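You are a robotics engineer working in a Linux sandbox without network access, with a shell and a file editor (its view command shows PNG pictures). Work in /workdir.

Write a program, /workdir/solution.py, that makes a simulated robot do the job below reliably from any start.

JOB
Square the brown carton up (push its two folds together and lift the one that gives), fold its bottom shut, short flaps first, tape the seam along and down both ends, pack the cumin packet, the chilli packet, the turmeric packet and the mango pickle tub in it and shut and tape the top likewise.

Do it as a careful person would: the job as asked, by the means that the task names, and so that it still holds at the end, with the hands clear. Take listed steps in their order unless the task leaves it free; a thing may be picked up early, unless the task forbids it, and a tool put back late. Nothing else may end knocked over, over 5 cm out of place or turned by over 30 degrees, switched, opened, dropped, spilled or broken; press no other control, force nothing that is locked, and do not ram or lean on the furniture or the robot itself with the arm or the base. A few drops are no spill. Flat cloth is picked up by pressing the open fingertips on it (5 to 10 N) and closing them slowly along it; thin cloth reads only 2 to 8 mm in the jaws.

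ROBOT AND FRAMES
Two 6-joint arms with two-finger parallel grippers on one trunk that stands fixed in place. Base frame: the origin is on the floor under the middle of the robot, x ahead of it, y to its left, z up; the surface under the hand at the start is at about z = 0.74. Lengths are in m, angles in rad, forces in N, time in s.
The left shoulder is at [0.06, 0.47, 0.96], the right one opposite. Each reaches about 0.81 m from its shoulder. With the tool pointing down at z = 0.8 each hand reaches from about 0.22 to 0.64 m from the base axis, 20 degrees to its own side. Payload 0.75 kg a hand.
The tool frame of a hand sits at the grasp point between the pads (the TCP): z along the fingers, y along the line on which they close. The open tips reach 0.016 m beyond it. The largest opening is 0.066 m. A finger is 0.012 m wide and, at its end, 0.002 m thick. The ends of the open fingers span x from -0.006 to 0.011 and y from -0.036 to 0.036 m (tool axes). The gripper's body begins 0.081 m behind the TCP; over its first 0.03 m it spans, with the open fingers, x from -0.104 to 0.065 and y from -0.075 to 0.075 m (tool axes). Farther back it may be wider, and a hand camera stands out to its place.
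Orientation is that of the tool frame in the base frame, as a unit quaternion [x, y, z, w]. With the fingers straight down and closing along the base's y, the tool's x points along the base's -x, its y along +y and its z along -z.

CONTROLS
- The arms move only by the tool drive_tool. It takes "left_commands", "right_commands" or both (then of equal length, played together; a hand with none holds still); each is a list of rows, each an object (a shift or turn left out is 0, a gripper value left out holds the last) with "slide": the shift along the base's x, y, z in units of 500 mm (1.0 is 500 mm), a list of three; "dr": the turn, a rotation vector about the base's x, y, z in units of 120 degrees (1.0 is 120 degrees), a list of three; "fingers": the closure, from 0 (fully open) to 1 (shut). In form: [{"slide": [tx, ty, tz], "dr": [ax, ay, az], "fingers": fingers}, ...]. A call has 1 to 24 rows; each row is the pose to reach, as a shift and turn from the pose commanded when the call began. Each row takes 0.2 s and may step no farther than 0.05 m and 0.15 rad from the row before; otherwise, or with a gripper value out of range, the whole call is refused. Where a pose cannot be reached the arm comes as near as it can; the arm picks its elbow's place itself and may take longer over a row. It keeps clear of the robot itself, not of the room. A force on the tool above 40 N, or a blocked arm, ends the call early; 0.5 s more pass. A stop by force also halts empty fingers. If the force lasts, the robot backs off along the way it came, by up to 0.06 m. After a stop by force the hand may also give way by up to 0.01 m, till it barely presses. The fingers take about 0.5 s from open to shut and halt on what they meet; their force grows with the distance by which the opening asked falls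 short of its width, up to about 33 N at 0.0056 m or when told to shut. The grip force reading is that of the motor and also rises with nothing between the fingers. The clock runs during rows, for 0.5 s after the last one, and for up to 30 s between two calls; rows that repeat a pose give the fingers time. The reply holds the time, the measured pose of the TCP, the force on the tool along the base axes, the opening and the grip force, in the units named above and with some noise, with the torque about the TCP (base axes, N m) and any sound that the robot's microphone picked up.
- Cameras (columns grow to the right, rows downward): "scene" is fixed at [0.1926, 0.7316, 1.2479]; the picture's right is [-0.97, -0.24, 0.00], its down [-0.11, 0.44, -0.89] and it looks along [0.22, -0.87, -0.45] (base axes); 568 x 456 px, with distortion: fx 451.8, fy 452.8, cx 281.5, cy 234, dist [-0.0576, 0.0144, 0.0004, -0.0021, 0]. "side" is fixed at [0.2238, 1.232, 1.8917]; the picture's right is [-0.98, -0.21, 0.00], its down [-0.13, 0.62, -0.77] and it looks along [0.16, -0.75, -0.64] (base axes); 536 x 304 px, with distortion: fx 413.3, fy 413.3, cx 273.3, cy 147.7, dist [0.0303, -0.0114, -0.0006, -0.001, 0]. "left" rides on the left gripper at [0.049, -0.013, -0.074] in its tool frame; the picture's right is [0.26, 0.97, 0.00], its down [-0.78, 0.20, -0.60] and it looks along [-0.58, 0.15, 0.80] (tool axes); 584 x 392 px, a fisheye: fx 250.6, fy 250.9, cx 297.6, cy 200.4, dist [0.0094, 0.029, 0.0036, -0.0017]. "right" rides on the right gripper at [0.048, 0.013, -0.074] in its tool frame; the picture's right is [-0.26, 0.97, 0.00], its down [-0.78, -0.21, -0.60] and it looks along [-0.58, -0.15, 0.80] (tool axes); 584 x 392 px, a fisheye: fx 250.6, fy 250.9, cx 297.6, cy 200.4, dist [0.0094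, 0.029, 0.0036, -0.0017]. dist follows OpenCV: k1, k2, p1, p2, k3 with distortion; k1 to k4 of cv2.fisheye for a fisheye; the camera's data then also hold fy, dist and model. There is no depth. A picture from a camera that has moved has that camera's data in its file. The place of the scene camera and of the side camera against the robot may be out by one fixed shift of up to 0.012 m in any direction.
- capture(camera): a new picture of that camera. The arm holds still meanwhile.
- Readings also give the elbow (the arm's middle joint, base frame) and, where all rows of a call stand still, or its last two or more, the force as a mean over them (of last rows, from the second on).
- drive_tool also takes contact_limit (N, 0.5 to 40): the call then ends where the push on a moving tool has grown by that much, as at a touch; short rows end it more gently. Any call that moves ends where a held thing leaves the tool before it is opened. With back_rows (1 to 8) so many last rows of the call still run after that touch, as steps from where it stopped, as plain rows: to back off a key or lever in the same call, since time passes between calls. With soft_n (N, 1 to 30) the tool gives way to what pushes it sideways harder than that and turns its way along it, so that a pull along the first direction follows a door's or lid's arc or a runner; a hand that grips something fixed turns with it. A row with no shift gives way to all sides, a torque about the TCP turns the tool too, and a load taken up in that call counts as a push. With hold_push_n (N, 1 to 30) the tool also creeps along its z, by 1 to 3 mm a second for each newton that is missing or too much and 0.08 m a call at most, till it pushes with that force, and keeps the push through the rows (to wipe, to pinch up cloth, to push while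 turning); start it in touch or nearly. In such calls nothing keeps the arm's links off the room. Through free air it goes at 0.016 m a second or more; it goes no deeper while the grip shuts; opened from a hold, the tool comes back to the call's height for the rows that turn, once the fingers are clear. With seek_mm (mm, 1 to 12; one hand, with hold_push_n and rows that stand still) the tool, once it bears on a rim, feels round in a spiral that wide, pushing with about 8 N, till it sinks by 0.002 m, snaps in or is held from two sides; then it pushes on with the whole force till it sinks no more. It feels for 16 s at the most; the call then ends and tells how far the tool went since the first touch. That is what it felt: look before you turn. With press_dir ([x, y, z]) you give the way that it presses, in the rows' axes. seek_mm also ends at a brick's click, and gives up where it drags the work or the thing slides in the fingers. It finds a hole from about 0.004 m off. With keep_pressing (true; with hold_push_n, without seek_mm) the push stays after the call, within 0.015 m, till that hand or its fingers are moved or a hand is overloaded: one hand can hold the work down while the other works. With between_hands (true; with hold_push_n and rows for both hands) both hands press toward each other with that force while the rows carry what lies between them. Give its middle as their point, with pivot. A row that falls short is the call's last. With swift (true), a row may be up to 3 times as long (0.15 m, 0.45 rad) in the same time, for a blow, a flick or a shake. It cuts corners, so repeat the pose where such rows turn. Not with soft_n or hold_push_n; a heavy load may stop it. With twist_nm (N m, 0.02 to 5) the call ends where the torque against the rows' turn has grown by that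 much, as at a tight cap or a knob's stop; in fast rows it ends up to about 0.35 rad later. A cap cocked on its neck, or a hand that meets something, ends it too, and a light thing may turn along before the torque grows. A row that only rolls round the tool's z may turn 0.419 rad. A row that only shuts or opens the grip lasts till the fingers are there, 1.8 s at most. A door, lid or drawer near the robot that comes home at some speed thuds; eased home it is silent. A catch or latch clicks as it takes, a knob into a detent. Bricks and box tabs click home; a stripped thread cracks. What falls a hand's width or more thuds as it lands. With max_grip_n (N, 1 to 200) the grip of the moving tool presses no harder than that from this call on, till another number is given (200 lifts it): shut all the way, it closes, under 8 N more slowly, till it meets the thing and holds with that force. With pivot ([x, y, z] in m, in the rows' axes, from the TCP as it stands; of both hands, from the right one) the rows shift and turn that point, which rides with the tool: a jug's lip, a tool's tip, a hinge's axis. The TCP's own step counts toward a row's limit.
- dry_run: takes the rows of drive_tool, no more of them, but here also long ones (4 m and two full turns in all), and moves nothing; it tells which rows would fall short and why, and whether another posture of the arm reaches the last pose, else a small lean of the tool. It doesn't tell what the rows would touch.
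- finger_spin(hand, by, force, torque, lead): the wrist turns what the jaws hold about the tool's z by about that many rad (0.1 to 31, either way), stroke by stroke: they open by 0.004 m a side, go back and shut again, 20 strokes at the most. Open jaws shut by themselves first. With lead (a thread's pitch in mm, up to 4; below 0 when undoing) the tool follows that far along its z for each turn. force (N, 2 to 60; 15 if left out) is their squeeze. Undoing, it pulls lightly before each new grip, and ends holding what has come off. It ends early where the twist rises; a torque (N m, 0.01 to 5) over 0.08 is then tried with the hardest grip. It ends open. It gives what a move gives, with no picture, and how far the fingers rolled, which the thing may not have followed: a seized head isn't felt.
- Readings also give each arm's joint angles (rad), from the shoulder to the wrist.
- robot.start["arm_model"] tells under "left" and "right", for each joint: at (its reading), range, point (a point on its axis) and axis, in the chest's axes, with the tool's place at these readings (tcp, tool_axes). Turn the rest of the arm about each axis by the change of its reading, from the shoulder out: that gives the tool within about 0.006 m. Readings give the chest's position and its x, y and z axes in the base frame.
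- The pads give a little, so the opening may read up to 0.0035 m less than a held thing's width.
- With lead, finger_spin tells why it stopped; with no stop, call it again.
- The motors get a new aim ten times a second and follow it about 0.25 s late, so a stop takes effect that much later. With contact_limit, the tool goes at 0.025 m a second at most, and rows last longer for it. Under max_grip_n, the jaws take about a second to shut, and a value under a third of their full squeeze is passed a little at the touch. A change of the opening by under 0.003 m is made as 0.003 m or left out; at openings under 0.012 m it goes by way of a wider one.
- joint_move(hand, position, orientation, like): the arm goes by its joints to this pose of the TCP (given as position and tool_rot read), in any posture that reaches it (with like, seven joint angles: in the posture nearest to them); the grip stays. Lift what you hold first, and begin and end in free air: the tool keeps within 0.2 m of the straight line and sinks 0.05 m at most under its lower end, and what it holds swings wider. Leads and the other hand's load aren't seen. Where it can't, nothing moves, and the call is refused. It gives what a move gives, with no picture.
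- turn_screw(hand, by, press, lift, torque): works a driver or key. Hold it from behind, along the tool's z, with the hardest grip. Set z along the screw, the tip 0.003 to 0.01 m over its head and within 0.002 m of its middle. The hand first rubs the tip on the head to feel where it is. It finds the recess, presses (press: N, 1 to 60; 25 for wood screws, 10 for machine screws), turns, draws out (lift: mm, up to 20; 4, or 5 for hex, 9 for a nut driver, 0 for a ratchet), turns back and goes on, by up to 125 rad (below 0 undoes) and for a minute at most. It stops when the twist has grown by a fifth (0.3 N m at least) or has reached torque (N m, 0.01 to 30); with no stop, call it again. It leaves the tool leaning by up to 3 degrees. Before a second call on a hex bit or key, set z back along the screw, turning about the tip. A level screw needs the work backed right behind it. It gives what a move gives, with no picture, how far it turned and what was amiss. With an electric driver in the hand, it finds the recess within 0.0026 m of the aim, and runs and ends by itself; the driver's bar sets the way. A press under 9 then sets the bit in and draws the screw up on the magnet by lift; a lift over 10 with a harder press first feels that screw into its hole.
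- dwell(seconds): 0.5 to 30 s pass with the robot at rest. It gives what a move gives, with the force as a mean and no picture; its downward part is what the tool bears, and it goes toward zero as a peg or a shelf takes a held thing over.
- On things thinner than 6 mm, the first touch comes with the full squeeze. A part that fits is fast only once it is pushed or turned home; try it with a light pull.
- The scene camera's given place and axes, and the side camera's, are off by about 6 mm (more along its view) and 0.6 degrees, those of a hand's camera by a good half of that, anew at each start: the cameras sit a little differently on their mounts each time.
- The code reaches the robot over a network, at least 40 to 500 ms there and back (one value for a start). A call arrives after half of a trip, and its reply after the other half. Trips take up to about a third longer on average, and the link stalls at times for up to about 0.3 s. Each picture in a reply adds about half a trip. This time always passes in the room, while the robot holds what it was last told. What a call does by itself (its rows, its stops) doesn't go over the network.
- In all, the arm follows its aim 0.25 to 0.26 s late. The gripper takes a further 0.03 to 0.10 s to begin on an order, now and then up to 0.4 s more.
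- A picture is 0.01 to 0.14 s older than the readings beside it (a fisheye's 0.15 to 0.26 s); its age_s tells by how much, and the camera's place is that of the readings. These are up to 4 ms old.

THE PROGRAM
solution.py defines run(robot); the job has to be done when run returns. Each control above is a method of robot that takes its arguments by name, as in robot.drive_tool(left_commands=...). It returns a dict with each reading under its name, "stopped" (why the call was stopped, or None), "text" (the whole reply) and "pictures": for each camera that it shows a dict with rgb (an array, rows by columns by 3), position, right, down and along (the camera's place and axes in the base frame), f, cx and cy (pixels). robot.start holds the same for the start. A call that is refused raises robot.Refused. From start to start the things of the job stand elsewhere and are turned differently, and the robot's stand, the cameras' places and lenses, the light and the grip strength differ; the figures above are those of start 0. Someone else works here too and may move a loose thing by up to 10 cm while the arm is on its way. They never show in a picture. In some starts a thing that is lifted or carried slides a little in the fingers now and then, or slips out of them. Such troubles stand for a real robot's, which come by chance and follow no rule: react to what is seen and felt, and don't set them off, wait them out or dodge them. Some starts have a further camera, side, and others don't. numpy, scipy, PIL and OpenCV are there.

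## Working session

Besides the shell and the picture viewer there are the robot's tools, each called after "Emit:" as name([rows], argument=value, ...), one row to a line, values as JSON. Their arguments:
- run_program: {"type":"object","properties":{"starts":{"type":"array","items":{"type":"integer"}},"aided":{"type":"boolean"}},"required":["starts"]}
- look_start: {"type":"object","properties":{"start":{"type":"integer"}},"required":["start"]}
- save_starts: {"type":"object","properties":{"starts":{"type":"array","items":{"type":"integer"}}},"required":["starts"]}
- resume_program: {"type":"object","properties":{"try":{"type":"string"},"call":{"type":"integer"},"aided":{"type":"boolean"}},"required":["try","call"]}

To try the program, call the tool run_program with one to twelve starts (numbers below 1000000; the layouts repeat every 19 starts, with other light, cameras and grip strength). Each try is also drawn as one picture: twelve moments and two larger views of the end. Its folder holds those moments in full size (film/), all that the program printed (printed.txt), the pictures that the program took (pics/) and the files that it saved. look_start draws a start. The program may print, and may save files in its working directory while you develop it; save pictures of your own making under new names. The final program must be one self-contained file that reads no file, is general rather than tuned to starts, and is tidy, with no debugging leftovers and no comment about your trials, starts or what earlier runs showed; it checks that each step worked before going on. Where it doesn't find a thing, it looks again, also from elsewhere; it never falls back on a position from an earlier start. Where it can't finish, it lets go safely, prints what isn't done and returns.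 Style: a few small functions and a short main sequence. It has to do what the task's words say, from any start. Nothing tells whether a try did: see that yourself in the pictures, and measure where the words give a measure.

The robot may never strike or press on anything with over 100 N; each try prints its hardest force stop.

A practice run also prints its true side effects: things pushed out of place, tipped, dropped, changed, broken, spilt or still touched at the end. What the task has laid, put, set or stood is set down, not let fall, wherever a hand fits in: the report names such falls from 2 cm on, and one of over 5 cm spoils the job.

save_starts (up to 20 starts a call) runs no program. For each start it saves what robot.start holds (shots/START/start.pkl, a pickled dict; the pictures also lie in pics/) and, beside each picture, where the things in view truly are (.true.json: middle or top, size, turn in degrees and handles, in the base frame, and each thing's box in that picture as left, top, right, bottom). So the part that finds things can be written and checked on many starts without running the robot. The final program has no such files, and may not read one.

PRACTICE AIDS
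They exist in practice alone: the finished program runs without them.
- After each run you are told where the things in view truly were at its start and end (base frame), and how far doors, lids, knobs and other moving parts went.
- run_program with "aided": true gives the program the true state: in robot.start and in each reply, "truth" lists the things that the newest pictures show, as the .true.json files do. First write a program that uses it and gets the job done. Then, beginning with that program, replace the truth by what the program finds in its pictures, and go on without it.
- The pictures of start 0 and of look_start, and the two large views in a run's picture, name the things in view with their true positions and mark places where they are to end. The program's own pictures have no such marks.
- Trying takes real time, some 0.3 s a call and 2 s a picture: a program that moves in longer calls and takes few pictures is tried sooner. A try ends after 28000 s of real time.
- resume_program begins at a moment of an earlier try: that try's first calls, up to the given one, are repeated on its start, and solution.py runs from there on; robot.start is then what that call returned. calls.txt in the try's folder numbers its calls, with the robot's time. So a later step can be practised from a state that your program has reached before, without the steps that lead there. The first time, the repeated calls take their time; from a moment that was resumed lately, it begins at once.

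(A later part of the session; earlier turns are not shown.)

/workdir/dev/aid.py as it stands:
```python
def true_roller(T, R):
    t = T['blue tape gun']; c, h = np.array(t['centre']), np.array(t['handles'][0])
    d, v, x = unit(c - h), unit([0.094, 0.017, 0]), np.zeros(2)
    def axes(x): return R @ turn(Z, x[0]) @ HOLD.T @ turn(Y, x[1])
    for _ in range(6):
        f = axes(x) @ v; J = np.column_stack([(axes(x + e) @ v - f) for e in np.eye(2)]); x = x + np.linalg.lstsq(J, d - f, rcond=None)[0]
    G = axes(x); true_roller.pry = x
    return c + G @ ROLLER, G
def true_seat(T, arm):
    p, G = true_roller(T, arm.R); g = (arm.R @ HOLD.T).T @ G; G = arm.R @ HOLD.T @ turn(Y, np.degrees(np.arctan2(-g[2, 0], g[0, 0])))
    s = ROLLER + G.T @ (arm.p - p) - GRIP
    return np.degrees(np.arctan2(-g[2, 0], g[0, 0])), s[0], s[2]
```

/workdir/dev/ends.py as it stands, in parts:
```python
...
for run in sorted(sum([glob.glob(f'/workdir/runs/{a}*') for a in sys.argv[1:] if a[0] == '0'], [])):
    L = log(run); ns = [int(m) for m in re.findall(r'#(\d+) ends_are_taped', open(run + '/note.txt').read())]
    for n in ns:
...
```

Emit:
run_program(starts=[266,270,259,262,264,250], aided=true)

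```text
start 266: the program ran to its end; ended at 374 s after 189 calls; force stops 0; side effects: none; picture: runs/078_start266/film.png
truly, at the start (base frame, m): brown carton middle [0.335, 0.06, 0.742], turned -80.0 degrees; cumin packet middle [0.507, 0.165, 0.758], turned 101.0 degrees; brown carton inside top [0.292, 0.052, 0.818], turned -80.0 degrees; chilli packet middle [0.576, 0.049, 0.758], turned -79.0 degrees; turmeric packet middle [0.563, -0.057, 0.758], turned -89.0 degrees; mango pickle tub middle [0.591, -0.137, 0.774], turned -7.0 degrees; brown carton back wall middle [0.361, -0.088, 0.751], turned to 178.0 degrees (shut 90.0, open 0.0); blue tape gun middle [0.434, -0.271, 0.769], turned 0.0 degrees; brown carton back top flap middle [0.449, -0.072, 0.751], turned to 0.0 degrees (shut 90.0, open 0.0); brown carton back bottom flap middle [0.274, -0.103, 0.751], turned to 0.0 degrees (shut 90.0, open 0.0); brown carton left top flap middle [0.414, 0.104, 0.748], turned to 0.0 degrees (shut 90.0, open 0.0); brown carton left wall middle [0.33, 0.09, 0.748], turned to 2.0 degrees (shut 90.0, open 0.0); brown carton front top flap middle [0.423, 0.075, 0.742], turned to 0.0 degrees (shut 90.0, open 0.0); brown carton left bottom flap middle [0.247, 0.075, 0.748], turned to 0.0 degrees (shut 90.0, open 0.0); brown carton front bottom flap middle [0.248, 0.045, 0.742], turned to 0.0 degrees (shut 90.0, open 0.0); duster middle [0.483, -0.534, 0.76], its own corners [[0.441, -0.571, 0.744], [0.398, -0.513, 0.756], [0.572, -0.51, 0.744], [0.546, -0.57, 0.745]], 24% lying open
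truly, at the end (base frame, m): brown carton middle [0.354, 0.08, 0.866], turned 161.0 degrees; cumin packet middle [0.517, 0.164, 0.758], turned 101.0 degrees; brown carton inside top [0.329, 0.007, 0.911], turned 161.0 degrees; chilli packet middle [0.576, 0.049, 0.758], turned -79.0 degrees; turmeric packet middle [0.563, -0.057, 0.758], turned -89.0 degrees; mango pickle tub middle [0.591, -0.137, 0.774], turned -7.0 degrees; brown carton left bottom flap middle [0.393, -0.013, 0.913], turned to 90.0 degrees (shut 90.0, open 0.0); brown carton left wall middle [0.428, -0.027, 0.866], turned to 88.5 degrees (shut 90.0, open 0.0); brown carton right wall middle [0.226, 0.042, 0.866], turned to 88.5 degrees (shut 90.0, open 0.0); brown carton right bottom flap middle [0.262, 0.029, 0.913], turned to 90.0 degrees (shut 90.0, open 0.0); brown carton back bottom flap middle [0.313, -0.028, 0.917], turned to 90.2 degrees (shut 90.0, open 0.0); brown carton back wall middle [0.301, -0.064, 0.866], turned to 91.5 degrees (shut 90.0, open 0.0); brown carton left top flap middle [0.428, -0.027, 0.782], turned to 0.0 degrees (shut 90.0, open 0.0); brown carton front bottom flap middle [0.342, 0.044, 0.917], turned to 90.3 degrees (shut 90.0, open 0.0); brown carton right top flap middle [0.226, 0.043, 0.782], turned to 0.0 degrees (shut 90.0, open 0.0); brown carton back top flap middle [0.301, -0.063, 0.778], turned to 1.1 degrees (shut 90.0, open 0.0)
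truly, parts that move: brown carton back wall turns from 90 (shut) to 0 (open) degrees: 178 at the start, 45 to 178 on the way, 91.5 at the end; brown carton back top flap turns from 90 (shut) to 0 (open) degrees: 0 at the start, -0.1 to 1.9 on the way, 1.1 at the end; brown carton back bottom flap turns from 90 (shut) to 0 (open) degrees: 0 at the start, -1.2 to 90.3 on the way, 90.2 at the end; brown carton left top flap turns from 90 (shut) to 0 (open) degrees: 0 at the start, 0 to 0 on the way, 0 at the end; brown carton left wall turns from 90 (shut) to 0 (open) degrees: 2 at the start, 2 to 135 on the way, 88.5 at the end; brown carton front top flap turns from 90 (shut) to 0 (open) degrees: 0 at the start, -0.6 to 1.8 on the way, 1.7 at the end; brown carton left bottom flap turns from 90 (shut) to 0 (open) degrees: 0 at the start, 0 to 132.5 on the way, 90 at the end; brown carton front bottom flap turns from 90 (shut) to 0 (open) degrees: 0 at the start, -1.6 to 90.3 on the way, 90.3 at the end

start 270: the program ran to its end; ended at 362 s after 188 calls; force stops 0; side effects: none; picture: runs/078_start270/film.png
truly, at the start (base frame, m): brown carton middle [0.324, 0.039, 0.742], turned -80.0 degrees; cumin packet middle [0.566, 0.15, 0.758], turned -139.0 degrees; brown carton inside top [0.28, 0.032, 0.818], turned -80.0 degrees; chilli packet middle [0.566, 0.027, 0.758], turned -84.0 degrees; turmeric packet middle [0.535, -0.048, 0.758], turned -87.0 degrees; mango pickle tub middle [0.61, -0.126, 0.774], turned 177.0 degrees; brown carton back wall middle [0.349, -0.108, 0.751], turned to 178.0 degrees (shut 90.0, open 0.0); blue tape gun middle [0.454, -0.262, 0.769], turned -3.0 degrees; brown carton back top flap middle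 [0.437, -0.093, 0.751], turned to 0.0 degrees (shut 90.0, open 0.0); brown carton back bottom flap middle [0.262, -0.123, 0.751], turned to 0.0 degrees (shut 90.0, open 0.0); brown carton left bottom flap middle [0.235, 0.055, 0.748], turned to 0.0 degrees (shut 90.0, open 0.0); brown carton left wall middle [0.319, 0.069, 0.748], turned to 2.0 degrees (shut 90.0, open 0.0); brown carton front top flap middle [0.411, 0.055, 0.742], turned to 0.0 degrees (shut 90.0, open 0.0); brown carton front bottom flap middle [0.236, 0.024, 0.742], turned to 0.0 degrees (shut 90.0, open 0.0); brown carton left top flap middle [0.402, 0.084, 0.748], turned to 0.0 degrees (shut 90.0, open 0.0); duster middle [0.433, -0.534, 0.76], its own corners [[0.391, -0.571, 0.744], [0.348, -0.513, 0.756], [0.522, -0.51, 0.744], [0.496, -0.57, 0.745]], 24% lying open
truly, at the end (base frame, m): brown carton middle [0.342, 0.078, 0.866], turned 160.0 degrees; cumin packet middle [0.566, 0.15, 0.758], turned -139.0 degrees; brown carton inside top [0.316, 0.006, 0.911], turned 160.0 degrees; chilli packet middle [0.566, 0.027, 0.758], turned -84.0 degrees; turmeric packet middle [0.535, -0.048, 0.758], turned -87.0 degrees; mango pickle tub middle [0.61, -0.126, 0.774], turned 177.0 degrees; brown carton left bottom flap middle [0.38, -0.017, 0.913], turned to 90.0 degrees (shut 90.0, open 0.0); brown carton left wall middle [0.416, -0.03, 0.866], turned to 89.2 degrees (shut 90.0, open 0.0); brown carton right wall middle [0.215, 0.042, 0.866], turned to 89.2 degrees (shut 90.0, open 0.0); brown carton right bottom flap middle [0.25, 0.029, 0.913], turned to 90.0 degrees (shut 90.0, open 0.0); brown carton back bottom flap middle [0.301, -0.03, 0.917], turned to 90.2 degrees (shut 90.0, open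 0.0); brown carton back wall middle [0.288, -0.066, 0.866], turned to 90.8 degrees (shut 90.0, open 0.0); brown carton front bottom flap middle [0.329, 0.042, 0.917], turned to 90.3 degrees (shut 90.0, open 0.0); brown carton left top flap middle [0.416, -0.03, 0.782], turned to -0.0 degrees (shut 90.0, open 0.0); brown carton right top flap middle [0.215, 0.042, 0.782], turned to 0.0 degrees (shut 90.0, open 0.0); brown carton back top flap middle [0.289, -0.065, 0.778], turned to 0.9 degrees (shut 90.0, open 0.0)
truly, parts that move: brown carton back wall turns from 90 (shut) to 0 (open) degrees: 178 at the start, 45 to 178 on the way, 90.8 at the end; brown carton back top flap turns from 90 (shut) to 0 (open) degrees: 0 at the start, -0.1 to 1.7 on the way, 0.9 at the end; brown carton back bottom flap turns from 90 (shut) to 0 (open) degrees: 0 at the start, -0.5 to 90.3 on the way, 90.2 at the end; brown carton left bottom flap turns from 90 (shut) to 0 (open) degrees: 0 at the start, 0 to 132.4 on the way, 90 at the end; brown carton left wall turns from 90 (shut) to 0 (open) degrees: 2 at the start, 2 to 135 on the way, 89.2 at the end; brown carton front top flap turns from 90 (shut) to 0 (open) degrees: 0 at the start, -2.2 to 2.1 on the way, 1.1 at the end; brown carton front bottom flap turns from 90 (shut) to 0 (open) degrees: 0 at the start, -1.3 to 90.3 on the way, 90.3 at the end; brown carton left top flap turns from 90 (shut) to 0 (open) degrees: 0 at the start, 0 to 0 on the way, -0 at the end

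start 259: the program ran to its end; ended at 420 s after 192 calls; force stops 0; side effects: none; picture: runs/078_start259/film.png
truly, at the start (base frame, m): brown carton middle [0.405, 0.071, 0.742], turned -85.0 degrees; cumin packet middle [0.631, 0.127, 0.758], turned 127.0 degrees; brown carton inside top [0.36, 0.067, 0.818], turned -85.0 degrees; chilli packet middle [0.585, 0.037, 0.758], turned -89.0 degrees; turmeric packet middle [0.624, -0.052, 0.758], turned -122.0 degrees; mango pickle tub middle [0.59, -0.147, 0.774], turned -133.0 degrees; brown carton back bottom flap middle [0.328, -0.086, 0.751], turned to 0.0 degrees (shut 90.0, open 0.0); brown carton right bottom flap middle [0.335, -0.116, 0.744], turned to -0.0 degrees (shut 90.0, open 0.0); brown carton back wall middle [0.417, -0.079, 0.751], turned to 178.0 degrees (shut 90.0, open 0.0); brown carton right wall middle [0.42, -0.109, 0.744], turned to 2.0 degrees (shut 90.0, open 0.0); brown carton back top flap middle [0.506, -0.071, 0.751], turned to 0.0 degrees (shut 90.0, open 0.0); blue tape gun middle [0.423, -0.269, 0.769], turned -2.0 degrees; brown carton right top flap middle [0.504, -0.102, 0.744], turned to -0.0 degrees (shut 90.0, open 0.0); brown carton front bottom flap middle [0.316, 0.063, 0.742], turned to 0.0 degrees (shut 90.0, open 0.0); brown carton left wall middle [0.402, 0.101, 0.748], turned to 2.0 degrees (shut 90.0, open 0.0); brown carton left bottom flap middle [0.318, 0.094, 0.748], turned to 0.0 degrees (shut 90.0, open 0.0)
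truly, at the end (base frame, m): brown carton middle [0.347, 0.075, 0.866], turned 161.0 degrees; cumin packet middle [0.631, 0.127, 0.758], turned 127.0 degrees; brown carton inside top [0.321, 0.002, 0.911], turned 161.0 degrees; chilli packet middle [0.585, 0.037, 0.758], turned -89.0 degrees; turmeric packet middle [0.624, -0.052, 0.758], turned -122.0 degrees; mango pickle tub middle [0.59, -0.147, 0.774], turned -133.0 degrees; brown carton left wall middle [0.422, -0.033, 0.866], turned to 89.7 degrees (shut 90.0, open 0.0); brown carton left bottom flap middle [0.386, -0.02, 0.913], turned to 89.9 degrees (shut 90.0, open 0.0); brown carton right wall middle [0.22, 0.037, 0.866], turned to 89.7 degrees (shut 90.0, open 0.0); brown carton right bottom flap middle [0.256, 0.025, 0.913], turned to 89.9 degrees (shut 90.0, open 0.0); brown carton back bottom flap middle [0.308, -0.034, 0.917], turned to 90.1 degrees (shut 90.0, open 0.0); brown carton left top flap middle [0.422, -0.033, 0.782], turned to 0.0 degrees (shut 90.0, open 0.0); brown carton back wall middle [0.295, -0.07, 0.866], turned to 90.3 degrees (shut 90.0, open 0.0); brown carton front bottom flap middle [0.334, 0.039, 0.917], turned to 90.2 degrees (shut 90.0, open 0.0); brown carton right top flap middle [0.22, 0.038, 0.782], turned to 0.0 degrees (shut 90.0, open 0.0); brown carton back top flap middle [0.296, -0.07, 0.778], turned to 1.0 degrees (shut 90.0, open 0.0)
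truly, parts that move: brown carton back bottom flap turns from 90 (shut) to 0 (open) degrees: 0 at the start, -0.9 to 90.3 on the way, 90.1 at the end; brown carton right bottom flap turns from 90 (shut) to 0 (open) degrees: -0 at the start, -0 to 127.2 on the way, 89.9 at the end; brown carton back wall turns from 90 (shut) to 0 (open) degrees: 178 at the start, 45 to 178 on the way, 90.3 at the end; brown carton right wall turns from 90 (shut) to 0 (open) degrees: 2 at the start, 2 to 135 on the way, 89.7 at the end; brown carton back top flap turns from 90 (shut) to 0 (open) degrees: 0 at the start, -0.1 to 2.6 on the way, 1 at the end; brown carton right top flap turns from 90 (shut) to 0 (open) degrees: -0 at the start, -0 to -0 on the way, 0 at the end; brown carton front bottom flap turns from 90 (shut) to 0 (open) degrees: 0 at the start, -0.5 to 90.3 on the way, 90.2 at the end; brown carton left wall turns from 90 (shut) to 0 (open) degrees: 2 at the start, 2 to 135 on the way, 89.7 at the end

start 262: the program ran to its end; ended at 690 s after 334 calls; force stops 0; side effects: none; picture: runs/078_start262/film.png
truly, at the start (base frame, m): brown carton middle [0.385, 0.07, 0.742], turned -90.0 degrees; cumin packet middle [0.559, 0.14, 0.758], turned 179.0 degrees; brown carton inside top [0.34, 0.07, 0.818], turned -90.0 degrees; chilli packet middle [0.585, 0.037, 0.758], turned -89.0 degrees; turmeric packet middle [0.606, -0.046, 0.758], turned 90.0 degrees; mango pickle tub middle [0.642, -0.193, 0.774], turned 93.0 degrees; brown carton back wall middle [0.385, -0.08, 0.751], turned to 178.0 degrees (shut 90.0, open 0.0); brown carton back bottom flap middle [0.296, -0.08, 0.751], turned to 0.0 degrees (shut 90.0, open 0.0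); brown carton left bottom flap middle [0.3, 0.1, 0.748], turned to 0.0 degrees (shut 90.0, open 0.0); brown carton left wall middle [0.385, 0.1, 0.748], turned to 2.0 degrees (shut 90.0, open 0.0); brown carton front bottom flap middle [0.296, 0.07, 0.742], turned to 0.0 degrees (shut 90.0, open 0.0); brown carton back top flap middle [0.474, -0.08, 0.751], turned to 0.0 degrees (shut 90.0, open 0.0); brown carton right top flap middle [0.47, -0.11, 0.744], turned to -0.0 degrees (shut 90.0, open 0.0); blue tape gun middle [0.419, -0.267, 0.769], turned 0.0 degrees; brown carton left top flap middle [0.47, 0.1, 0.748], turned to 0.0 degrees (shut 90.0, open 0.0); brown carton front top flap middle [0.474, 0.07, 0.742], turned to 0.0 degrees (shut 90.0, open 0.0)
truly, at the end (base frame, m): brown carton middle [0.354, 0.083, 0.866], turned 162.0 degrees; cumin packet middle [0.559, 0.14, 0.758], turned 179.0 degrees; brown carton inside top [0.33, 0.01, 0.911], turned 162.0 degrees; chilli packet middle [0.585, 0.037, 0.758], turned -89.0 degrees; turmeric packet middle [0.606, -0.046, 0.758], turned 90.0 degrees; mango pickle tub middle [0.642, -0.193, 0.774], turned 93.0 degrees; brown carton right bottom flap middle [0.267, 0.032, 0.913], turned to 90.0 degrees (shut 90.0, open 0.0); brown carton back bottom flap middle [0.321, -0.027, 0.917], turned to 90.3 degrees (shut 90.0, open 0.0); brown carton front bottom flap middle [0.342, 0.047, 0.917], turned to 90.3 degrees (shut 90.0, open 0.0); brown carton back wall middle [0.309, -0.064, 0.866], turned to 88.7 degrees (shut 90.0, open 0.0); brown carton right wall middle [0.23, 0.043, 0.866], turned to 91.3 degrees (shut 90.0, open 0.0); brown carton left bottom flap middle [0.397, -0.013, 0.913], turned to 90.0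 degrees (shut 90.0, open 0.0); brown carton left wall middle [0.433, -0.024, 0.866], turned to 91.3 degrees (shut 90.0, open 0.0); brown carton right top flap middle [0.23, 0.043, 0.782], turned to 0.0 degrees (shut 90.0, open 0.0); brown carton back top flap middle [0.309, -0.064, 0.778], turned to -0.5 degrees (shut 90.0, open 0.0); brown carton front top flap middle [0.354, 0.082, 0.778], turned to 1.6 degrees (shut 90.0, open 0.0)
truly, parts that move: brown carton back wall turns from 90 (shut) to 0 (open) degrees: 178 at the start, 45 to 178 on the way, 88.7 at the end; brown carton back bottom flap turns from 90 (shut) to 0 (open) degrees: 0 at the start, -1.2 to 90.3 on the way, 90.3 at the end; brown carton left bottom flap turns from 90 (shut) to 0 (open) degrees: 0 at the start, 0 to 133.1 on the way, 90 at the end; brown carton left wall turns from 90 (shut) to 0 (open) degrees: 2 at the start, 2 to 135 on the way, 91.3 at the end; brown carton front bottom flap turns from 90 (shut) to 0 (open) degrees: 0 at the start, -0.5 to 90.3 on the way, 90.3 at the end; brown carton back top flap turns from 90 (shut) to 0 (open) degrees: 0 at the start, -0.5 to 3.9 on the way, -0.5 at the end; brown carton right top flap turns from 90 (shut) to 0 (open) degrees: -0 at the start, -0 to -0 on the way, 0 at the end; brown carton left top flap turns from 90 (shut) to 0 (open) degrees: 0 at the start, 0 to 0 on the way, 0 at the end
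tape the seam: the roller did not get over the far edge
Failed('could not tape the seam')

start 264: the program ran to its end; ended at 359 s after 193 calls; force stops 0; side effects: none; picture: runs/078_start264/film.png
truly, at the start (base frame, m): brown carton middle [0.385, 0.07, 0.742], turned -90.0 degrees; cumin packet middle [0.606, 0.12, 0.758], turned 168.0 degrees; brown carton inside top [0.34, 0.07, 0.818], turned -90.0 degrees; chilli packet middle [0.585, 0.037, 0.758], turned -89.0 degrees; turmeric packet middle [0.585, -0.047, 0.758], turned -93.0 degrees; mango pickle tub middle [0.641, -0.127, 0.774], turned -22.0 degrees; brown carton back bottom flap middle [0.296, -0.08, 0.751], turned to 0.0 degrees (shut 90.0, open 0.0); brown carton back wall middle [0.385, -0.08, 0.751], turned to 178.0 degrees (shut 90.0, open 0.0); brown carton left bottom flap middle [0.3, 0.1, 0.748], turned to 0.0 degrees (shut 90.0, open 0.0); brown carton left wall middle [0.385, 0.1, 0.748], turned to 2.0 degrees (shut 90.0, open 0.0); brown carton front bottom flap middle [0.296, 0.07, 0.742], turned to 0.0 degrees (shut 90.0, open 0.0); brown carton back top flap middle [0.474, -0.08, 0.751], turned to 0.0 degrees (shut 90.0, open 0.0); blue tape gun middle [0.419, -0.267, 0.769], turned 0.0 degrees; brown carton left top flap middle [0.47, 0.1, 0.748], turned to 0.0 degrees (shut 90.0, open 0.0); brown carton front top flap middle [0.474, 0.07, 0.742], turned to 0.0 degrees (shut 90.0, open 0.0)
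truly, at the end (base frame, m): brown carton middle [0.359, 0.078, 0.866], turned 161.0 degrees; cumin packet middle [0.606, 0.12, 0.758], turned 168.0 degrees; brown carton inside top [0.334, 0.006, 0.911], turned 161.0 degrees; chilli packet middle [0.585, 0.037, 0.758], turned -89.0 degrees; turmeric packet middle [0.585, -0.047, 0.758], turned -93.0 degrees; mango pickle tub middle [0.641, -0.127, 0.774], turned -22.0 degrees; brown carton left bottom flap middle [0.396, -0.014, 0.913], turned to 90.0 degrees (shut 90.0, open 0.0); brown carton left wall middle [0.432, -0.029, 0.866], turned to 87.4 degrees (shut 90.0, open 0.0); brown carton right wall middle [0.23, 0.042, 0.866], turned to 87.4 degrees (shut 90.0, open 0.0); brown carton right bottom flap middle [0.266, 0.028, 0.913], turned to 90.0 degrees (shut 90.0, open 0.0); brown carton back bottom flap middle [0.315, -0.029, 0.917], turned to 90.2 degrees (shut 90.0, open 0.0); brown carton front bottom flap middle [0.347, 0.042, 0.917], turned to 90.3 degrees (shut 90.0, open 0.0); brown carton left top flap middle [0.432, -0.029, 0.782], turned to 0.0 degrees (shut 90.0, open 0.0); brown carton back wall middle [0.303, -0.065, 0.866], turned to 92.6 degrees (shut 90.0, open 0.0); brown carton right top flap middle [0.23, 0.042, 0.782], turned to 0.0 degrees (shut 90.0, open 0.0); brown carton back top flap middle [0.303, -0.064, 0.778], turned to 1.2 degrees (shut 90.0, open 0.0)
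truly, parts that move: brown carton back bottom flap turns from 90 (shut) to 0 (open) degrees: 0 at the start, -1.1 to 90.3 on the way, 90.2 at the end; brown carton back wall turns from 90 (shut) to 0 (open) degrees: 178 at the start, 45 to 178 on the way, 92.6 at the end; brown carton left bottom flap turns from 90 (shut) to 0 (open) degrees: 0 at the start, 0 to 130.4 on the way, 90 at the end; brown carton left wall turns from 90 (shut) to 0 (open) degrees: 2 at the start, 2 to 135 on the way, 87.4 at the end; brown carton front bottom flap turns from 90 (shut) to 0 (open) degrees: 0 at the start, -0.9 to 90.3 on the way, 90.3 at the end; brown carton back top flap turns from 90 (shut) to 0 (open) degrees: 0 at the start, -0.4 to 2.4 on the way, 1.2 at the end; brown carton left top flap turns from 90 (shut) to 0 (open) degrees: 0 at the start, 0 to 0 on the way, 0 at the end; brown carton front top flap turns from 90 (shut) to 0 (open) degrees: 0 at the start, -0.7 to 2.2 on the way, 1.1 at the end

start 250: the program ran to its end; ended at 378 s after 200 calls; force stops 0; side effects: none; picture: runs/078_start250/film.png
truly, at the start (base frame, m): brown carton middle [0.395, 0.065, 0.742], turned -116.0 degrees; cumin packet middle [0.609, 0.125, 0.758], turned -64.0 degrees; brown carton inside top [0.354, 0.084, 0.818], turned -116.0 degrees; chilli packet middle [0.612, 0.04, 0.758], turned -90.0 degrees; turmeric packet middle [0.612, -0.037, 0.758], turned -84.0 degrees; mango pickle tub middle [0.64, -0.129, 0.774], turned 52.0 degrees; brown carton left bottom flap middle [0.331, 0.129, 0.748], turned to 0.0 degrees (shut 90.0, open 0.0); brown carton left wall middle [0.408, 0.092, 0.748], turned to 2.0 degrees (shut 90.0, open 0.0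); brown carton front bottom flap middle [0.315, 0.104, 0.742], turned to 0.0 degrees (shut 90.0, open 0.0); brown carton back wall middle [0.329, -0.07, 0.751], turned to 178.0 degrees (shut 90.0, open 0.0); brown carton right wall middle [0.316, -0.097, 0.744], turned to 2.0 degrees (shut 90.0, open 0.0); brown carton back top flap middle [0.409, -0.109, 0.751], turned to 0.0 degrees (shut 90.0, open 0.0); brown carton right top flap middle [0.393, -0.134, 0.744], turned to -0.0 degrees (shut 90.0, open 0.0); brown carton back bottom flap middle [0.249, -0.031, 0.751], turned to 0.0 degrees (shut 90.0, open 0.0); brown carton left top flap middle [0.484, 0.055, 0.748], turned to 0.0 degrees (shut 90.0, open 0.0); brown carton right bottom flap middle [0.24, -0.06, 0.744], turned to -0.0 degrees (shut 90.0, open 0.0)
truly, at the end (base frame, m): brown carton middle [0.351, 0.082, 0.866], turned 161.0 degrees; cumin packet middle [0.609, 0.125, 0.758], turned -64.0 degrees; brown carton inside top [0.325, 0.009, 0.911], turned 161.0 degrees; chilli packet middle [0.612, 0.04, 0.758], turned -90.0 degrees; turmeric packet middle [0.612, -0.037, 0.758], turned -84.0 degrees; mango pickle tub middle [0.64, -0.129, 0.774], turned 52.0 degrees; brown carton left bottom flap middle [0.388, -0.011, 0.913], turned to 90.0 degrees (shut 90.0, open 0.0); brown carton left wall middle [0.423, -0.025, 0.866], turned to 87.4 degrees (shut 90.0, open 0.0); brown carton right wall middle [0.221, 0.045, 0.866], turned to 87.4 degrees (shut 90.0, open 0.0); brown carton right bottom flap middle [0.257, 0.031, 0.913], turned to 90.0 degrees (shut 90.0, open 0.0); brown carton back bottom flap middle [0.306, -0.025, 0.917], turned to 90.2 degrees (shut 90.0, open 0.0); brown carton front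 bottom flap middle [0.338, 0.046, 0.917], turned to 90.3 degrees (shut 90.0, open 0.0); brown carton back wall middle [0.294, -0.061, 0.866], turned to 92.6 degrees (shut 90.0, open 0.0); brown carton left top flap middle [0.423, -0.025, 0.782], turned to 0.0 degrees (shut 90.0, open 0.0); brown carton right top flap middle [0.221, 0.046, 0.782], turned to 0.0 degrees (shut 90.0, open 0.0); brown carton back top flap middle [0.294, -0.061, 0.778], turned to 0.9 degrees (shut 90.0, open 0.0)
truly, parts that move: brown carton left bottom flap turns from 90 (shut) to 0 (open) degrees: 0 at the start, 0 to 128.5 on the way, 90 at the end; brown carton left wall turns from 90 (shut) to 0 (open) degrees: 2 at the start, 2 to 135 on the way, 87.4 at the end; brown carton front bottom flap turns from 90 (shut) to 0 (open) degrees: 0 at the start, -0.7 to 90.3 on the way, 90.3 at the end; brown carton back wall turns from 90 (shut) to 0 (open) degrees: 178 at the start, 45 to 178 on the way, 92.6 at the end; brown carton right wall turns from 90 (shut) to 0 (open) degrees: 2 at the start, 2 to 135 on the way, 87.4 at the end; brown carton back top flap turns from 90 (shut) to 0 (open) degrees: 0 at the start, -0.2 to 2.4 on the way, 0.9 at the end; brown carton right top flap turns from 90 (shut) to 0 (open) degrees: -0 at the start, -0 to -0 on the way, 0 at the end; brown carton back bottom flap turns from 90 (shut) to 0 (open) degrees: 0 at the start, -1.2 to 90.3 on the way, 90.2 at the end
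```

```bash
cd /workdir; grep -H SIGHT runs/078*/note.txt | sed 's/runs\/078_start//; s/\/note.txt//' | cut -c1-120; sed -n '/===== 2/,$p' runs/078_start262/note.txt | cut -c1-150
```

```text
250:#162 SIGHT 0.98 seen [4,-6,-6] true [3,-5,-1] roller err [1,0,3]
250:#169 SIGHT 0.98 seen [3,-7,-4] true [3,-8,-2] roller err [-1,0,3]
250:#184 SIGHT 0.67 seen [2,-5,-4] true [2,-7,-1] roller err [-1,0,4]
259:#154 SIGHT 0.97 seen [1,4,2] true [2,5,4] roller err [0,0,4]
259:#161 SIGHT 0.98 seen [2,2,2] true [3,1,2] roller err [-1,0,4]
259:#176 SIGHT 0.9 seen [3,0,2] true [4,2,4] roller err [2,0,6]
262:#155 SIGHT 0.96 seen [0,0,1] true [2,0,1] roller err [-1,0,5]
262:#162 SIGHT 0.98 seen [7,-2,-2] true [8,-6,-2] roller err [-3,0,4]
262:#177 SIGHT 0.91 seen [9,-5,0] true [10,-7,-3] roller err [-2,0,1]
262:#206 SIGHT 1.0 seen [-2,-1,-1] true [0,-3,0] roller err [-1,0,7]
262:#214 SIGHT 0.95 seen [4,-4,-2] true [6,-6,-4] roller err [-3,0,4]
262:#229 SIGHT 0.9 seen [8,-6,-3] true [9,-6,-3] roller err [-1,0,2]
262:#258 SIGHT 0.94 seen [-2,-3,-1] true [1,-2,-1] roller err [0,0,8]
262:#265 SIGHT 0.98 seen [-4,-2,-4] true [-2,-4,-5] roller err [-2,0,4]
262:#280 SIGHT 0.84 seen [2,-4,-3] true [3,-6,-5] roller err [-2,0,1]
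262:#308 SIGHT 0.98 seen [0,-2,-1] true [2,-4,-2] roller err [-2,0,4]
262:#320 SIGHT 0.84 seen [5,-9,-2] true [8,-11,-6] roller err [-3,0,5]
264:#155 SIGHT 1.0 seen [1,-2,5] true [1,0,9] roller err [2,0,3]
264:#162 SIGHT 0.9 seen [3,-8,5] true [4,-6,7] roller err [2,0,3]
264:#177 SIGHT 0.9 seen [3,-4,5] true [3,-5,9] roller err [-1,0,5]
266:#151 SIGHT 0.74 seen [-1,-2,-2] true [0,-1,-2] roller err [0,0,4]
266:#158 SIGHT 0.87 seen [2,-3,-5] true [3,-5,-4] roller err [-2,0,3]
266:#173 SIGHT 0.85 seen [6,-9,-6] true [8,-6,-5] roller err [2,0,6]
270:#150 SIGHT 0.99 seen [5,-2,-2] true [5,-3,1] roller err [-1,0,2]
270:#157 SIGHT 0.95 seen [5,-5,0] true [5,-5,0] roller err [0,0,0]
270:#172 SIGHT 0.92 seen [5,-4,-3] true [5,-4,1] roller err [-1,0,5]
#137 ===== 2 tape the bottom 256s
#140 tape ok [0.82, 0.92] [415,-268,0] vs expected [4,4,3]    
#144 tape ok [0.88, 0.81] [413,-269,-1] vs expected [-1,0,-1] err [-6,-2,-1]   
#155 SIGHT 0.96 seen [0,0,1] true [2,0,1] roller err [-1,0,5]
#158 tape_far_wall  rip, rip 
#162 SIGHT 0.98 seen [7,-2,-2] true [8,-6,-2] roller err [-3,0,4]
#167 tape_along  snap 
#170 tape_near_wall  rip 
#171 tape_near_wall  rip 
#172 cut_tape  snap 
#177 SIGHT 0.91 seen [9,-5,0] true [10,-7,-3] roller err [-2,0,1]
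#188 carton ok [0.91, 0.85] [329,1,-18] vs expected [3,-1,1] err [-1,0,0] [90,90,90,90]  bb=51 fb=53
#191 tape ok [0.76, 0.84] [416,-301,-2] vs expected [6,0,0]    
#195 tape ok [0.86, 0.66] [413,-303,-3] vs expected [-3,-2,-1] err [-7,-2,-1]   
#206 SIGHT 1.0 seen [-2,-1,-1] true [0,-3,0] roller err [-1,0,7]
#209 tape_far_wall  rip, rip 
#214 SIGHT 0.95 seen [4,-4,-2] true [6,-6,-4] roller err [-3,0,4]
#219 tape_along  snap 
#222 tape_near_wall  rip 
#223 tape_near_wall  rip 
#224 cut_tape  snap 
#229 SIGHT 0.9 seen [8,-6,-3] true [9,-6,-3] roller err [-1,0,2]
#240 carton ok [0.91, 0.85] [330,1,-17] vs expected [0,0,0] err [-2,0,1] [90,90,90,90]  bb=48 fb=53
#243 tape ok [0.77, 0.88] [415,-305,-5] vs expected [5,-3,-2]    
#247 tape ok [0.84, 0.72] [412,-305,-5] vs expected [-3,0,-1] err [-6,0,0]   
#258 SIGHT 0.94 seen [-2,-3,-1] true [1,-2,-1] roller err [0,0,8]
#261 tape_far_wall  rip, rip 
#264 tape_far_edge  rip, rip 
#265 SIGHT 0.98 seen [-4,-2,-4] true [-2,-4,-5] roller err [-2,0,4]
#270 tape_along  rip, rip, rip rip 
#273 tape_near_wall  snap, rip 
#274 tape_near_wall  rip 
#275 cut_tape  snap 
#280 SIGHT 0.84 seen [2,-4,-3] true [3,-6,-5] roller err [-2,0,1]
#290 carton ok [0.94, 0.94] [329,5,-18] vs expected [-1,4,-1] err [-2,0,-1] [90,90,90,90]  
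#293 tape ok [0.82, 0.88] [419,-301,-5] vs expected [8,1,-3]    
#297 tape ok [0.85, 0.62] [413,-304,-7] vs expected [-5,-3,-1] err [-7,-2,-1]   
#308 SIGHT 0.98 seen [0,-2,-1] true [2,-4,-2] roller err [-2,0,4]
#311 tape_far_wall  rip, rip 
#315 tape_far_edge  rip 
#318 stow_gun  snap 
#320 SIGHT 0.84 seen [5,-9,-2] true [8,-11,-6] roller err [-3,0,5]
#334 carton ok [0.96, 0.97] [331,9,-18] vs expected [1,4,0] err [-1,0,0] [90,90,90,90]  
#334 EXC Failed('could not tape the seam') ['steps', 'tape_bottom', 'tape', 'ensure']
```

```bash
cd /workdir; awk '$1 ~ /^#(15[3-9]|16[0-9]|17[0-2]|20[7-9]|21[0-9]|22[0-4]|259|26[0-9]|27[0-4]|309|31[0-6])$/' runs/078_start262/say.txt | sed 's/ None//; s/tape_//' | cut -c1-130; echo; awk '$1 ~ /^#(15[1-9]|16[0-7])$/' runs/078_start270/say.txt | sed 's/ None//; s/tape_//' | cut -c1-130; cat dev/tp4.py
```

```text
#153 292s far_wall R[452,-168,1156] e[-3,2,0] 0d F[1,0,-10] o22 C[351,72,866] 162 90   
#154 293s far_wall R[491,-55,1142] e[-4,1,3] 0d F[-14,-10,-12] o22 C[351,72,866] 162 90   
#156 296s far_wall R[513,-63,1042] e[3,-2,-1] 0d F[15,8,-2] o22 C[351,72,866] 162 90   
#157 297s far_wall R[508,-61,1046] e[1,0,-4] 0d F[17,12,-1] o22 C[351,72,866] 162 90   
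#158 300s far_wall R[496,-48,1090] e[-3,3,11] 2d F[-8,-12,-10] o25 C[351,72,866] 162 90   rip, rip 
#159 302s far_edge R[492,-55,1100] e[-10,9,7] 1d F[16,10,-2] o23 C[351,72,866] 162 90   
#160 304s far_edge R[474,-48,1112] e[-7,7,8] 1d F[15,11,0] o22 C[351,72,866] 162 90   
#161 307s far_edge R[393,-19,1116] e[4,-3,9] 1d F[8,6,8] o22 C[351,72,866] 162 90   
#163 309s hold_edge L[246,25,961] e[1,1,-1] 1d F[1,0,-6] o66 C[351,74,866] 162 90   
#164 312s hold_edge L[349,68,964] e[1,1,0] 0d F[-9,6,0] o0 C[351,74,866] 162 90   
#165 314s hold_edge L[349,68,934] e[-1,-1,0] 1d F[-1,1,21] o0 C[351,72,866] 162 90   
#167 324s along R[90,93,1062] e[-3,-1,-3] 1d F[4,-12,-5] o22 C[351,72,866] 162 90 bb=49  snap 
#168 326s near_wall R[69,100,1029] e[0,-1,4] 1d F[1,0,0] o22 C[351,72,866] 162 90 bb=49  
#169 328s near_wall R[69,102,1012] e[-4,0,3] 1d F[-2,0,0] o23 C[351,72,866] 162 90 bb=49  
#170 330s near_wall R[68,106,1008] e[-3,0,4] 1d F[0,-14,-3] o24 C[351,72,866] 162 90 bb=49  rip 
#171 332s near_wall R[69,106,977] e[0,1,5] 1d F[-7,3,2] o24 C[351,72,866] 162 90 bb=49  rip 
#172 336s cut_tape R[100,90,1045] e[-2,-1,4] 0d F[4,-14,-6] o24 C[351,72,866] 162 90 bb=51  snap 
#207 411s far_wall R[518,-58,1043] e[2,-1,-3] 0d F[15,8,-4] o22 C[352,73,866] 162 90   
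#208 412s far_wall R[513,-56,1047] e[2,-1,-1] 0d F[16,9,-4] o22 C[352,73,866] 162 90   
#209 416s far_wall R[501,-44,1091] e[-5,4,10] 2d F[-7,-11,-10] o25 C[352,73,866] 162 90   rip, rip 
#210 417s far_edge R[497,-50,1101] e[-10,9,6] 1d F[19,12,1] o23 C[352,73,866] 162 90   
#211 419s far_edge R[478,-44,1113] e[-4,4,7] 1d F[18,10,1] o22 C[352,73,866] 162 90   
#212 420s far_edge R[478,-44,1117] e[-7,5,4] 1d F[0,-2,-10] o22 C[352,73,866] 162 90   
#213 423s far_edge R[397,-16,1117] e[4,-4,8] 2d F[8,4,9] o22 C[352,73,866] 162 90   
#215 425s hold_edge L[249,24,960] e[0,0,-1] 0d F[0,0,-7] o66 C[352,75,866] 162 90   
#216 428s hold_edge L[350,68,964] e[-1,1,-1] 0d F[-8,7,0] o0 C[352,75,866] 162 90   
#217 430s hold_edge L[350,68,934] e[0,-1,1] 1d F[1,-2,19] o0 C[351,73,866] 162 90   
#219 440s along R[90,87,1062] e[-1,-1,-2] 1d F[4,-13,-3] o22 C[351,72,866] 162 90 bb=48  snap 
#220 443s near_wall R[69,94,1030] e[0,-1,2] 1d F[-1,2,0] o22 C[351,72,866] 162 90 bb=48  
#221 444s near_wall R[69,96,1014] e[-2,0,2] 1d F[-4,1,-1] o23 C[352,72,866] 162 90 bb=48  
#222 446s near_wall R[68,100,1009] e[-3,1,2] 2d F[0,-12,-3] o24 C[352,72,866] 162 90 bb=48  rip 
#223 448s near_wall R[68,100,978] e[-2,1,2] 1d F[-6,3,1] o24 C[352,72,866] 162 90 bb=48  rip 
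#224 452s cut_tape R[100,85,1046] e[-1,-1,2] 1d F[4,-14,-7] o23 C[352,72,866] 162 90 bb=48  snap 
#259 528s far_wall R[519,-56,1045] e[4,-2,-2] 0d F[14,9,-2] o22 C[353,74,866] 162 90   
#260 529s far_wall R[514,-54,1049] e[1,1,-4] 0d F[18,11,-2] o22 C[353,74,866] 162 90   
#261 533s far_wall R[502,-41,1093] e[-6,5,16] 2d F[-6,-9,-6] o25 C[353,74,866] 162 90   rip, rip 
#262 534s far_edge R[498,-48,1103] e[-11,10,9] 1d F[17,11,1] o23 C[353,74,866] 162 90   
#263 536s far_edge R[479,-42,1115] e[-8,6,7] 1d F[17,11,0] o22 C[353,74,866] 162 90   
#264 539s far_edge R[397,-15,1119] e[3,-2,3] 1d F[11,8,7] o22 C[353,74,866] 162 90   rip, rip 
#266 542s hold_edge L[251,24,961] e[5,2,-1] 1d F[0,0,-7] o66 C[353,76,866] 162 90   
#267 544s hold_edge L[350,68,964] e[4,3,-1] 1d F[-8,6,-1] o0 C[353,76,866] 162 90   
#268 546s hold_edge L[350,68,934] e[1,0,0] 1d F[0,1,19] o0 C[353,73,866] 162 90   
#270 557s along R[91,87,1061] e[-2,-2,-5] 1d F[4,-12,-4] o22 C[352,73,866] 162 90   rip, rip, rip rip 
#271 559s near_wall R[70,94,1029] e[0,-1,5] 1d F[-1,2,1] o22 C[352,73,866] 162 90   
#272 561s near_wall R[70,96,1010] e[0,0,5] 1d F[-3,1,-1] o23 C[352,73,866] 162 90   
#273 562s near_wall R[69,99,1005] e[0,1,5] 2d F[-1,-10,-3] o24 C[352,73,866] 162 90   snap, rip 
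#274 565s near_wall R[69,100,977] e[0,0,7] 1d F[-7,2,1] o25 C[352,73,866] 162 90   rip 
#309 640s far_wall R[518,-54,1044] e[4,-1,1] 0d F[13,7,-2] o22 C[351,75,866] 163 90 bt=4  
#310 641s far_wall R[512,-52,1048] e[0,1,-5] 0d F[18,10,-3] o22 C[351,75,866] 163 90 bt=4  
#311 645s far_wall R[501,-39,1092] e[-3,1,9] 1d F[-9,-13,-13] o25 C[351,75,866] 163 90 bt=4  rip, rip 
#312 646s far_edge R[496,-46,1102] e[-10,9,4] 1d F[18,13,2] o23 C[351,75,866] 163 90 bt=4  
#313 648s far_edge R[478,-40,1114] e[-5,3,6] 1d F[17,10,-1] o22 C[351,75,866] 163 90 bt=4  
#314 649s far_edge R[478,-40,1118] e[-7,3,5] 1d F[-1,-1,-10] o22 C[351,75,866] 163 90 bt=4  
#315 652s far_edge R[396,-12,1118] e[25,-16,-18] 3d F[19,10,-1] o25 C[351,75,866] 163 90 bt=4  rip 
#316 654s draw_back R[409,-56,1166] e[1,-4,3] 1d F[-9,-11,-12] o22 C[351,75,866] 163 90 bt=4  

#151 282s far_wall R[513,-69,1044] e[1,0,3] 1d F[8,5,-3] o22 C[342,73,866] 160 90   
#152 283s far_wall R[508,-66,1048] e[1,-1,-9] 1d F[10,6,-5] o22 C[342,73,866] 160 90   
#153 286s far_wall R[494,-61,1092] e[-7,8,13] 1d F[-7,-11,-10] o22 C[342,73,866] 160 90   rip, rip 
#154 288s far_edge R[492,-60,1102] e[-16,15,14] 2d F[-14,-10,-11] o22 C[342,73,866] 160 90   rip 
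#155 289s far_edge R[474,-53,1114] e[-7,8,8] 1d F[16,11,2] o22 C[342,73,866] 160 90   
#156 292s far_edge R[394,-21,1118] e[4,-3,6] 1d F[9,7,8] o22 C[342,73,866] 160 90   rip, rip 
#158 294s hold_edge L[250,25,958] e[6,-3,2] 0d F[-1,-2,-5] o66 C[342,73,866] 160 90   
#159 297s hold_edge L[352,65,964] e[7,-1,0] 1d F[-7,5,-1] o0 C[342,73,866] 160 90   
#160 299s hold_edge L[352,65,934] e[2,0,0] 1d F[0,2,22] o0 C[342,71,866] 160 90   
#162 309s along R[92,97,1063] e[-1,1,-3] 1d F[4,-15,-6] o22 C[342,70,866] 160 90   rip, rip, rip rip 
#163 312s near_wall R[71,105,1030] e[2,0,4] 1d F[0,0,0] o22 C[342,70,866] 160 90   
#164 313s near_wall R[70,105,1014] e[2,-1,4] 1d F[-4,3,0] o22 C[342,70,866] 160 90   rip 
#165 315s near_wall R[68,105,1006] e[3,0,4] 1d F[-4,0,0] o22 C[342,70,866] 160 90   rip 
#166 317s near_wall R[68,105,978] e[3,0,5] 1d F[-4,-2,0] o22 C[342,70,866] 160 90   rip 
#167 320s cut_tape R[102,94,1046] e[-2,-1,6] 1d F[3,-11,-6] o22 C[342,70,866] 160 90   snap 
# compact taping passes: true (along, up, left), lean, pry angle, sounds
exec(open('/workdir/dev/off.py').read()); exec(open('/workdir/dev/aid.py').read())
for run in sorted(sum([glob.glob(f'/workdir/runs/{a}*') for a in sys.argv[1:] if a[0] == '0'], [])):
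    out = []; pend = ''
    for e in log(run):
        pend += e['o'].get('text', '').partition('heard:')[2].split('\n')[0].replace('rip', 'r').replace('snap', 'S').replace(',', '').replace(' ', '')
        if 'state' not in e: continue
        snd, pend = pend, ''
        if 'right_commands' not in e['kw']: continue
        a = e['state']['right']; T = e['TRUTH']
        if a['weight'] < 3:
            if out: print(run[-3:], f"G{G0:.0f}", ' '.join(out)); out = []
            continue
        G0 = e['o']['right_gripper_force']; box = object.__new__(Carton); box.__dict__.update(pickle.loads(e['memo'])['job']['box'][1]); E = LENGTH / 2 + CARD + ROLLER_RADIUS
        push = box.axes.T @ a['aim'][2]
        wall = (push[0] < -4.1 and push[2] > 2.5) or push[0] > 1
        if not (wall or snd): continue
        if not out: out.append(f"#{e['n']}{'T' if box.upright else 'B'}")
        if T.get('blue tape gun', {}).get('n', -1) < e['n'] or 'back wall' not in T or 'brown carton' not in T: out.append(('w' if wall else '') + snd); continue
        f, b = T['brown carton'], T['back wall']; cc = (np.array(f['centre']) + b['centre']) / 2
        p, G = true_roller(T, a['R']); A = turn(Z, f['yaw']); A = A if A[:, 0] @ box.axes[:, 0] > 0 else A @ turn(Z, 180)
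        l = A.T @ (p - cc); g = A.T @ G
        out.append((f"({(l[2] - HEIGHT / 2 - 0.014) * 1000:.0f},{l[1] * 1000:.0f})l{np.degrees(np.arctan2(g[0, 0], -g[2, 0])):.0f}p{abs(true_roller.pry[0]):.0f}" if wall else f"[{l[1] * 1000:.0f}]" if abs(l[0]) < E - 0.002 else '') + snd)
    if out: print(run[-3:], f"G{G0:.0f}", ' '.join(out))
```

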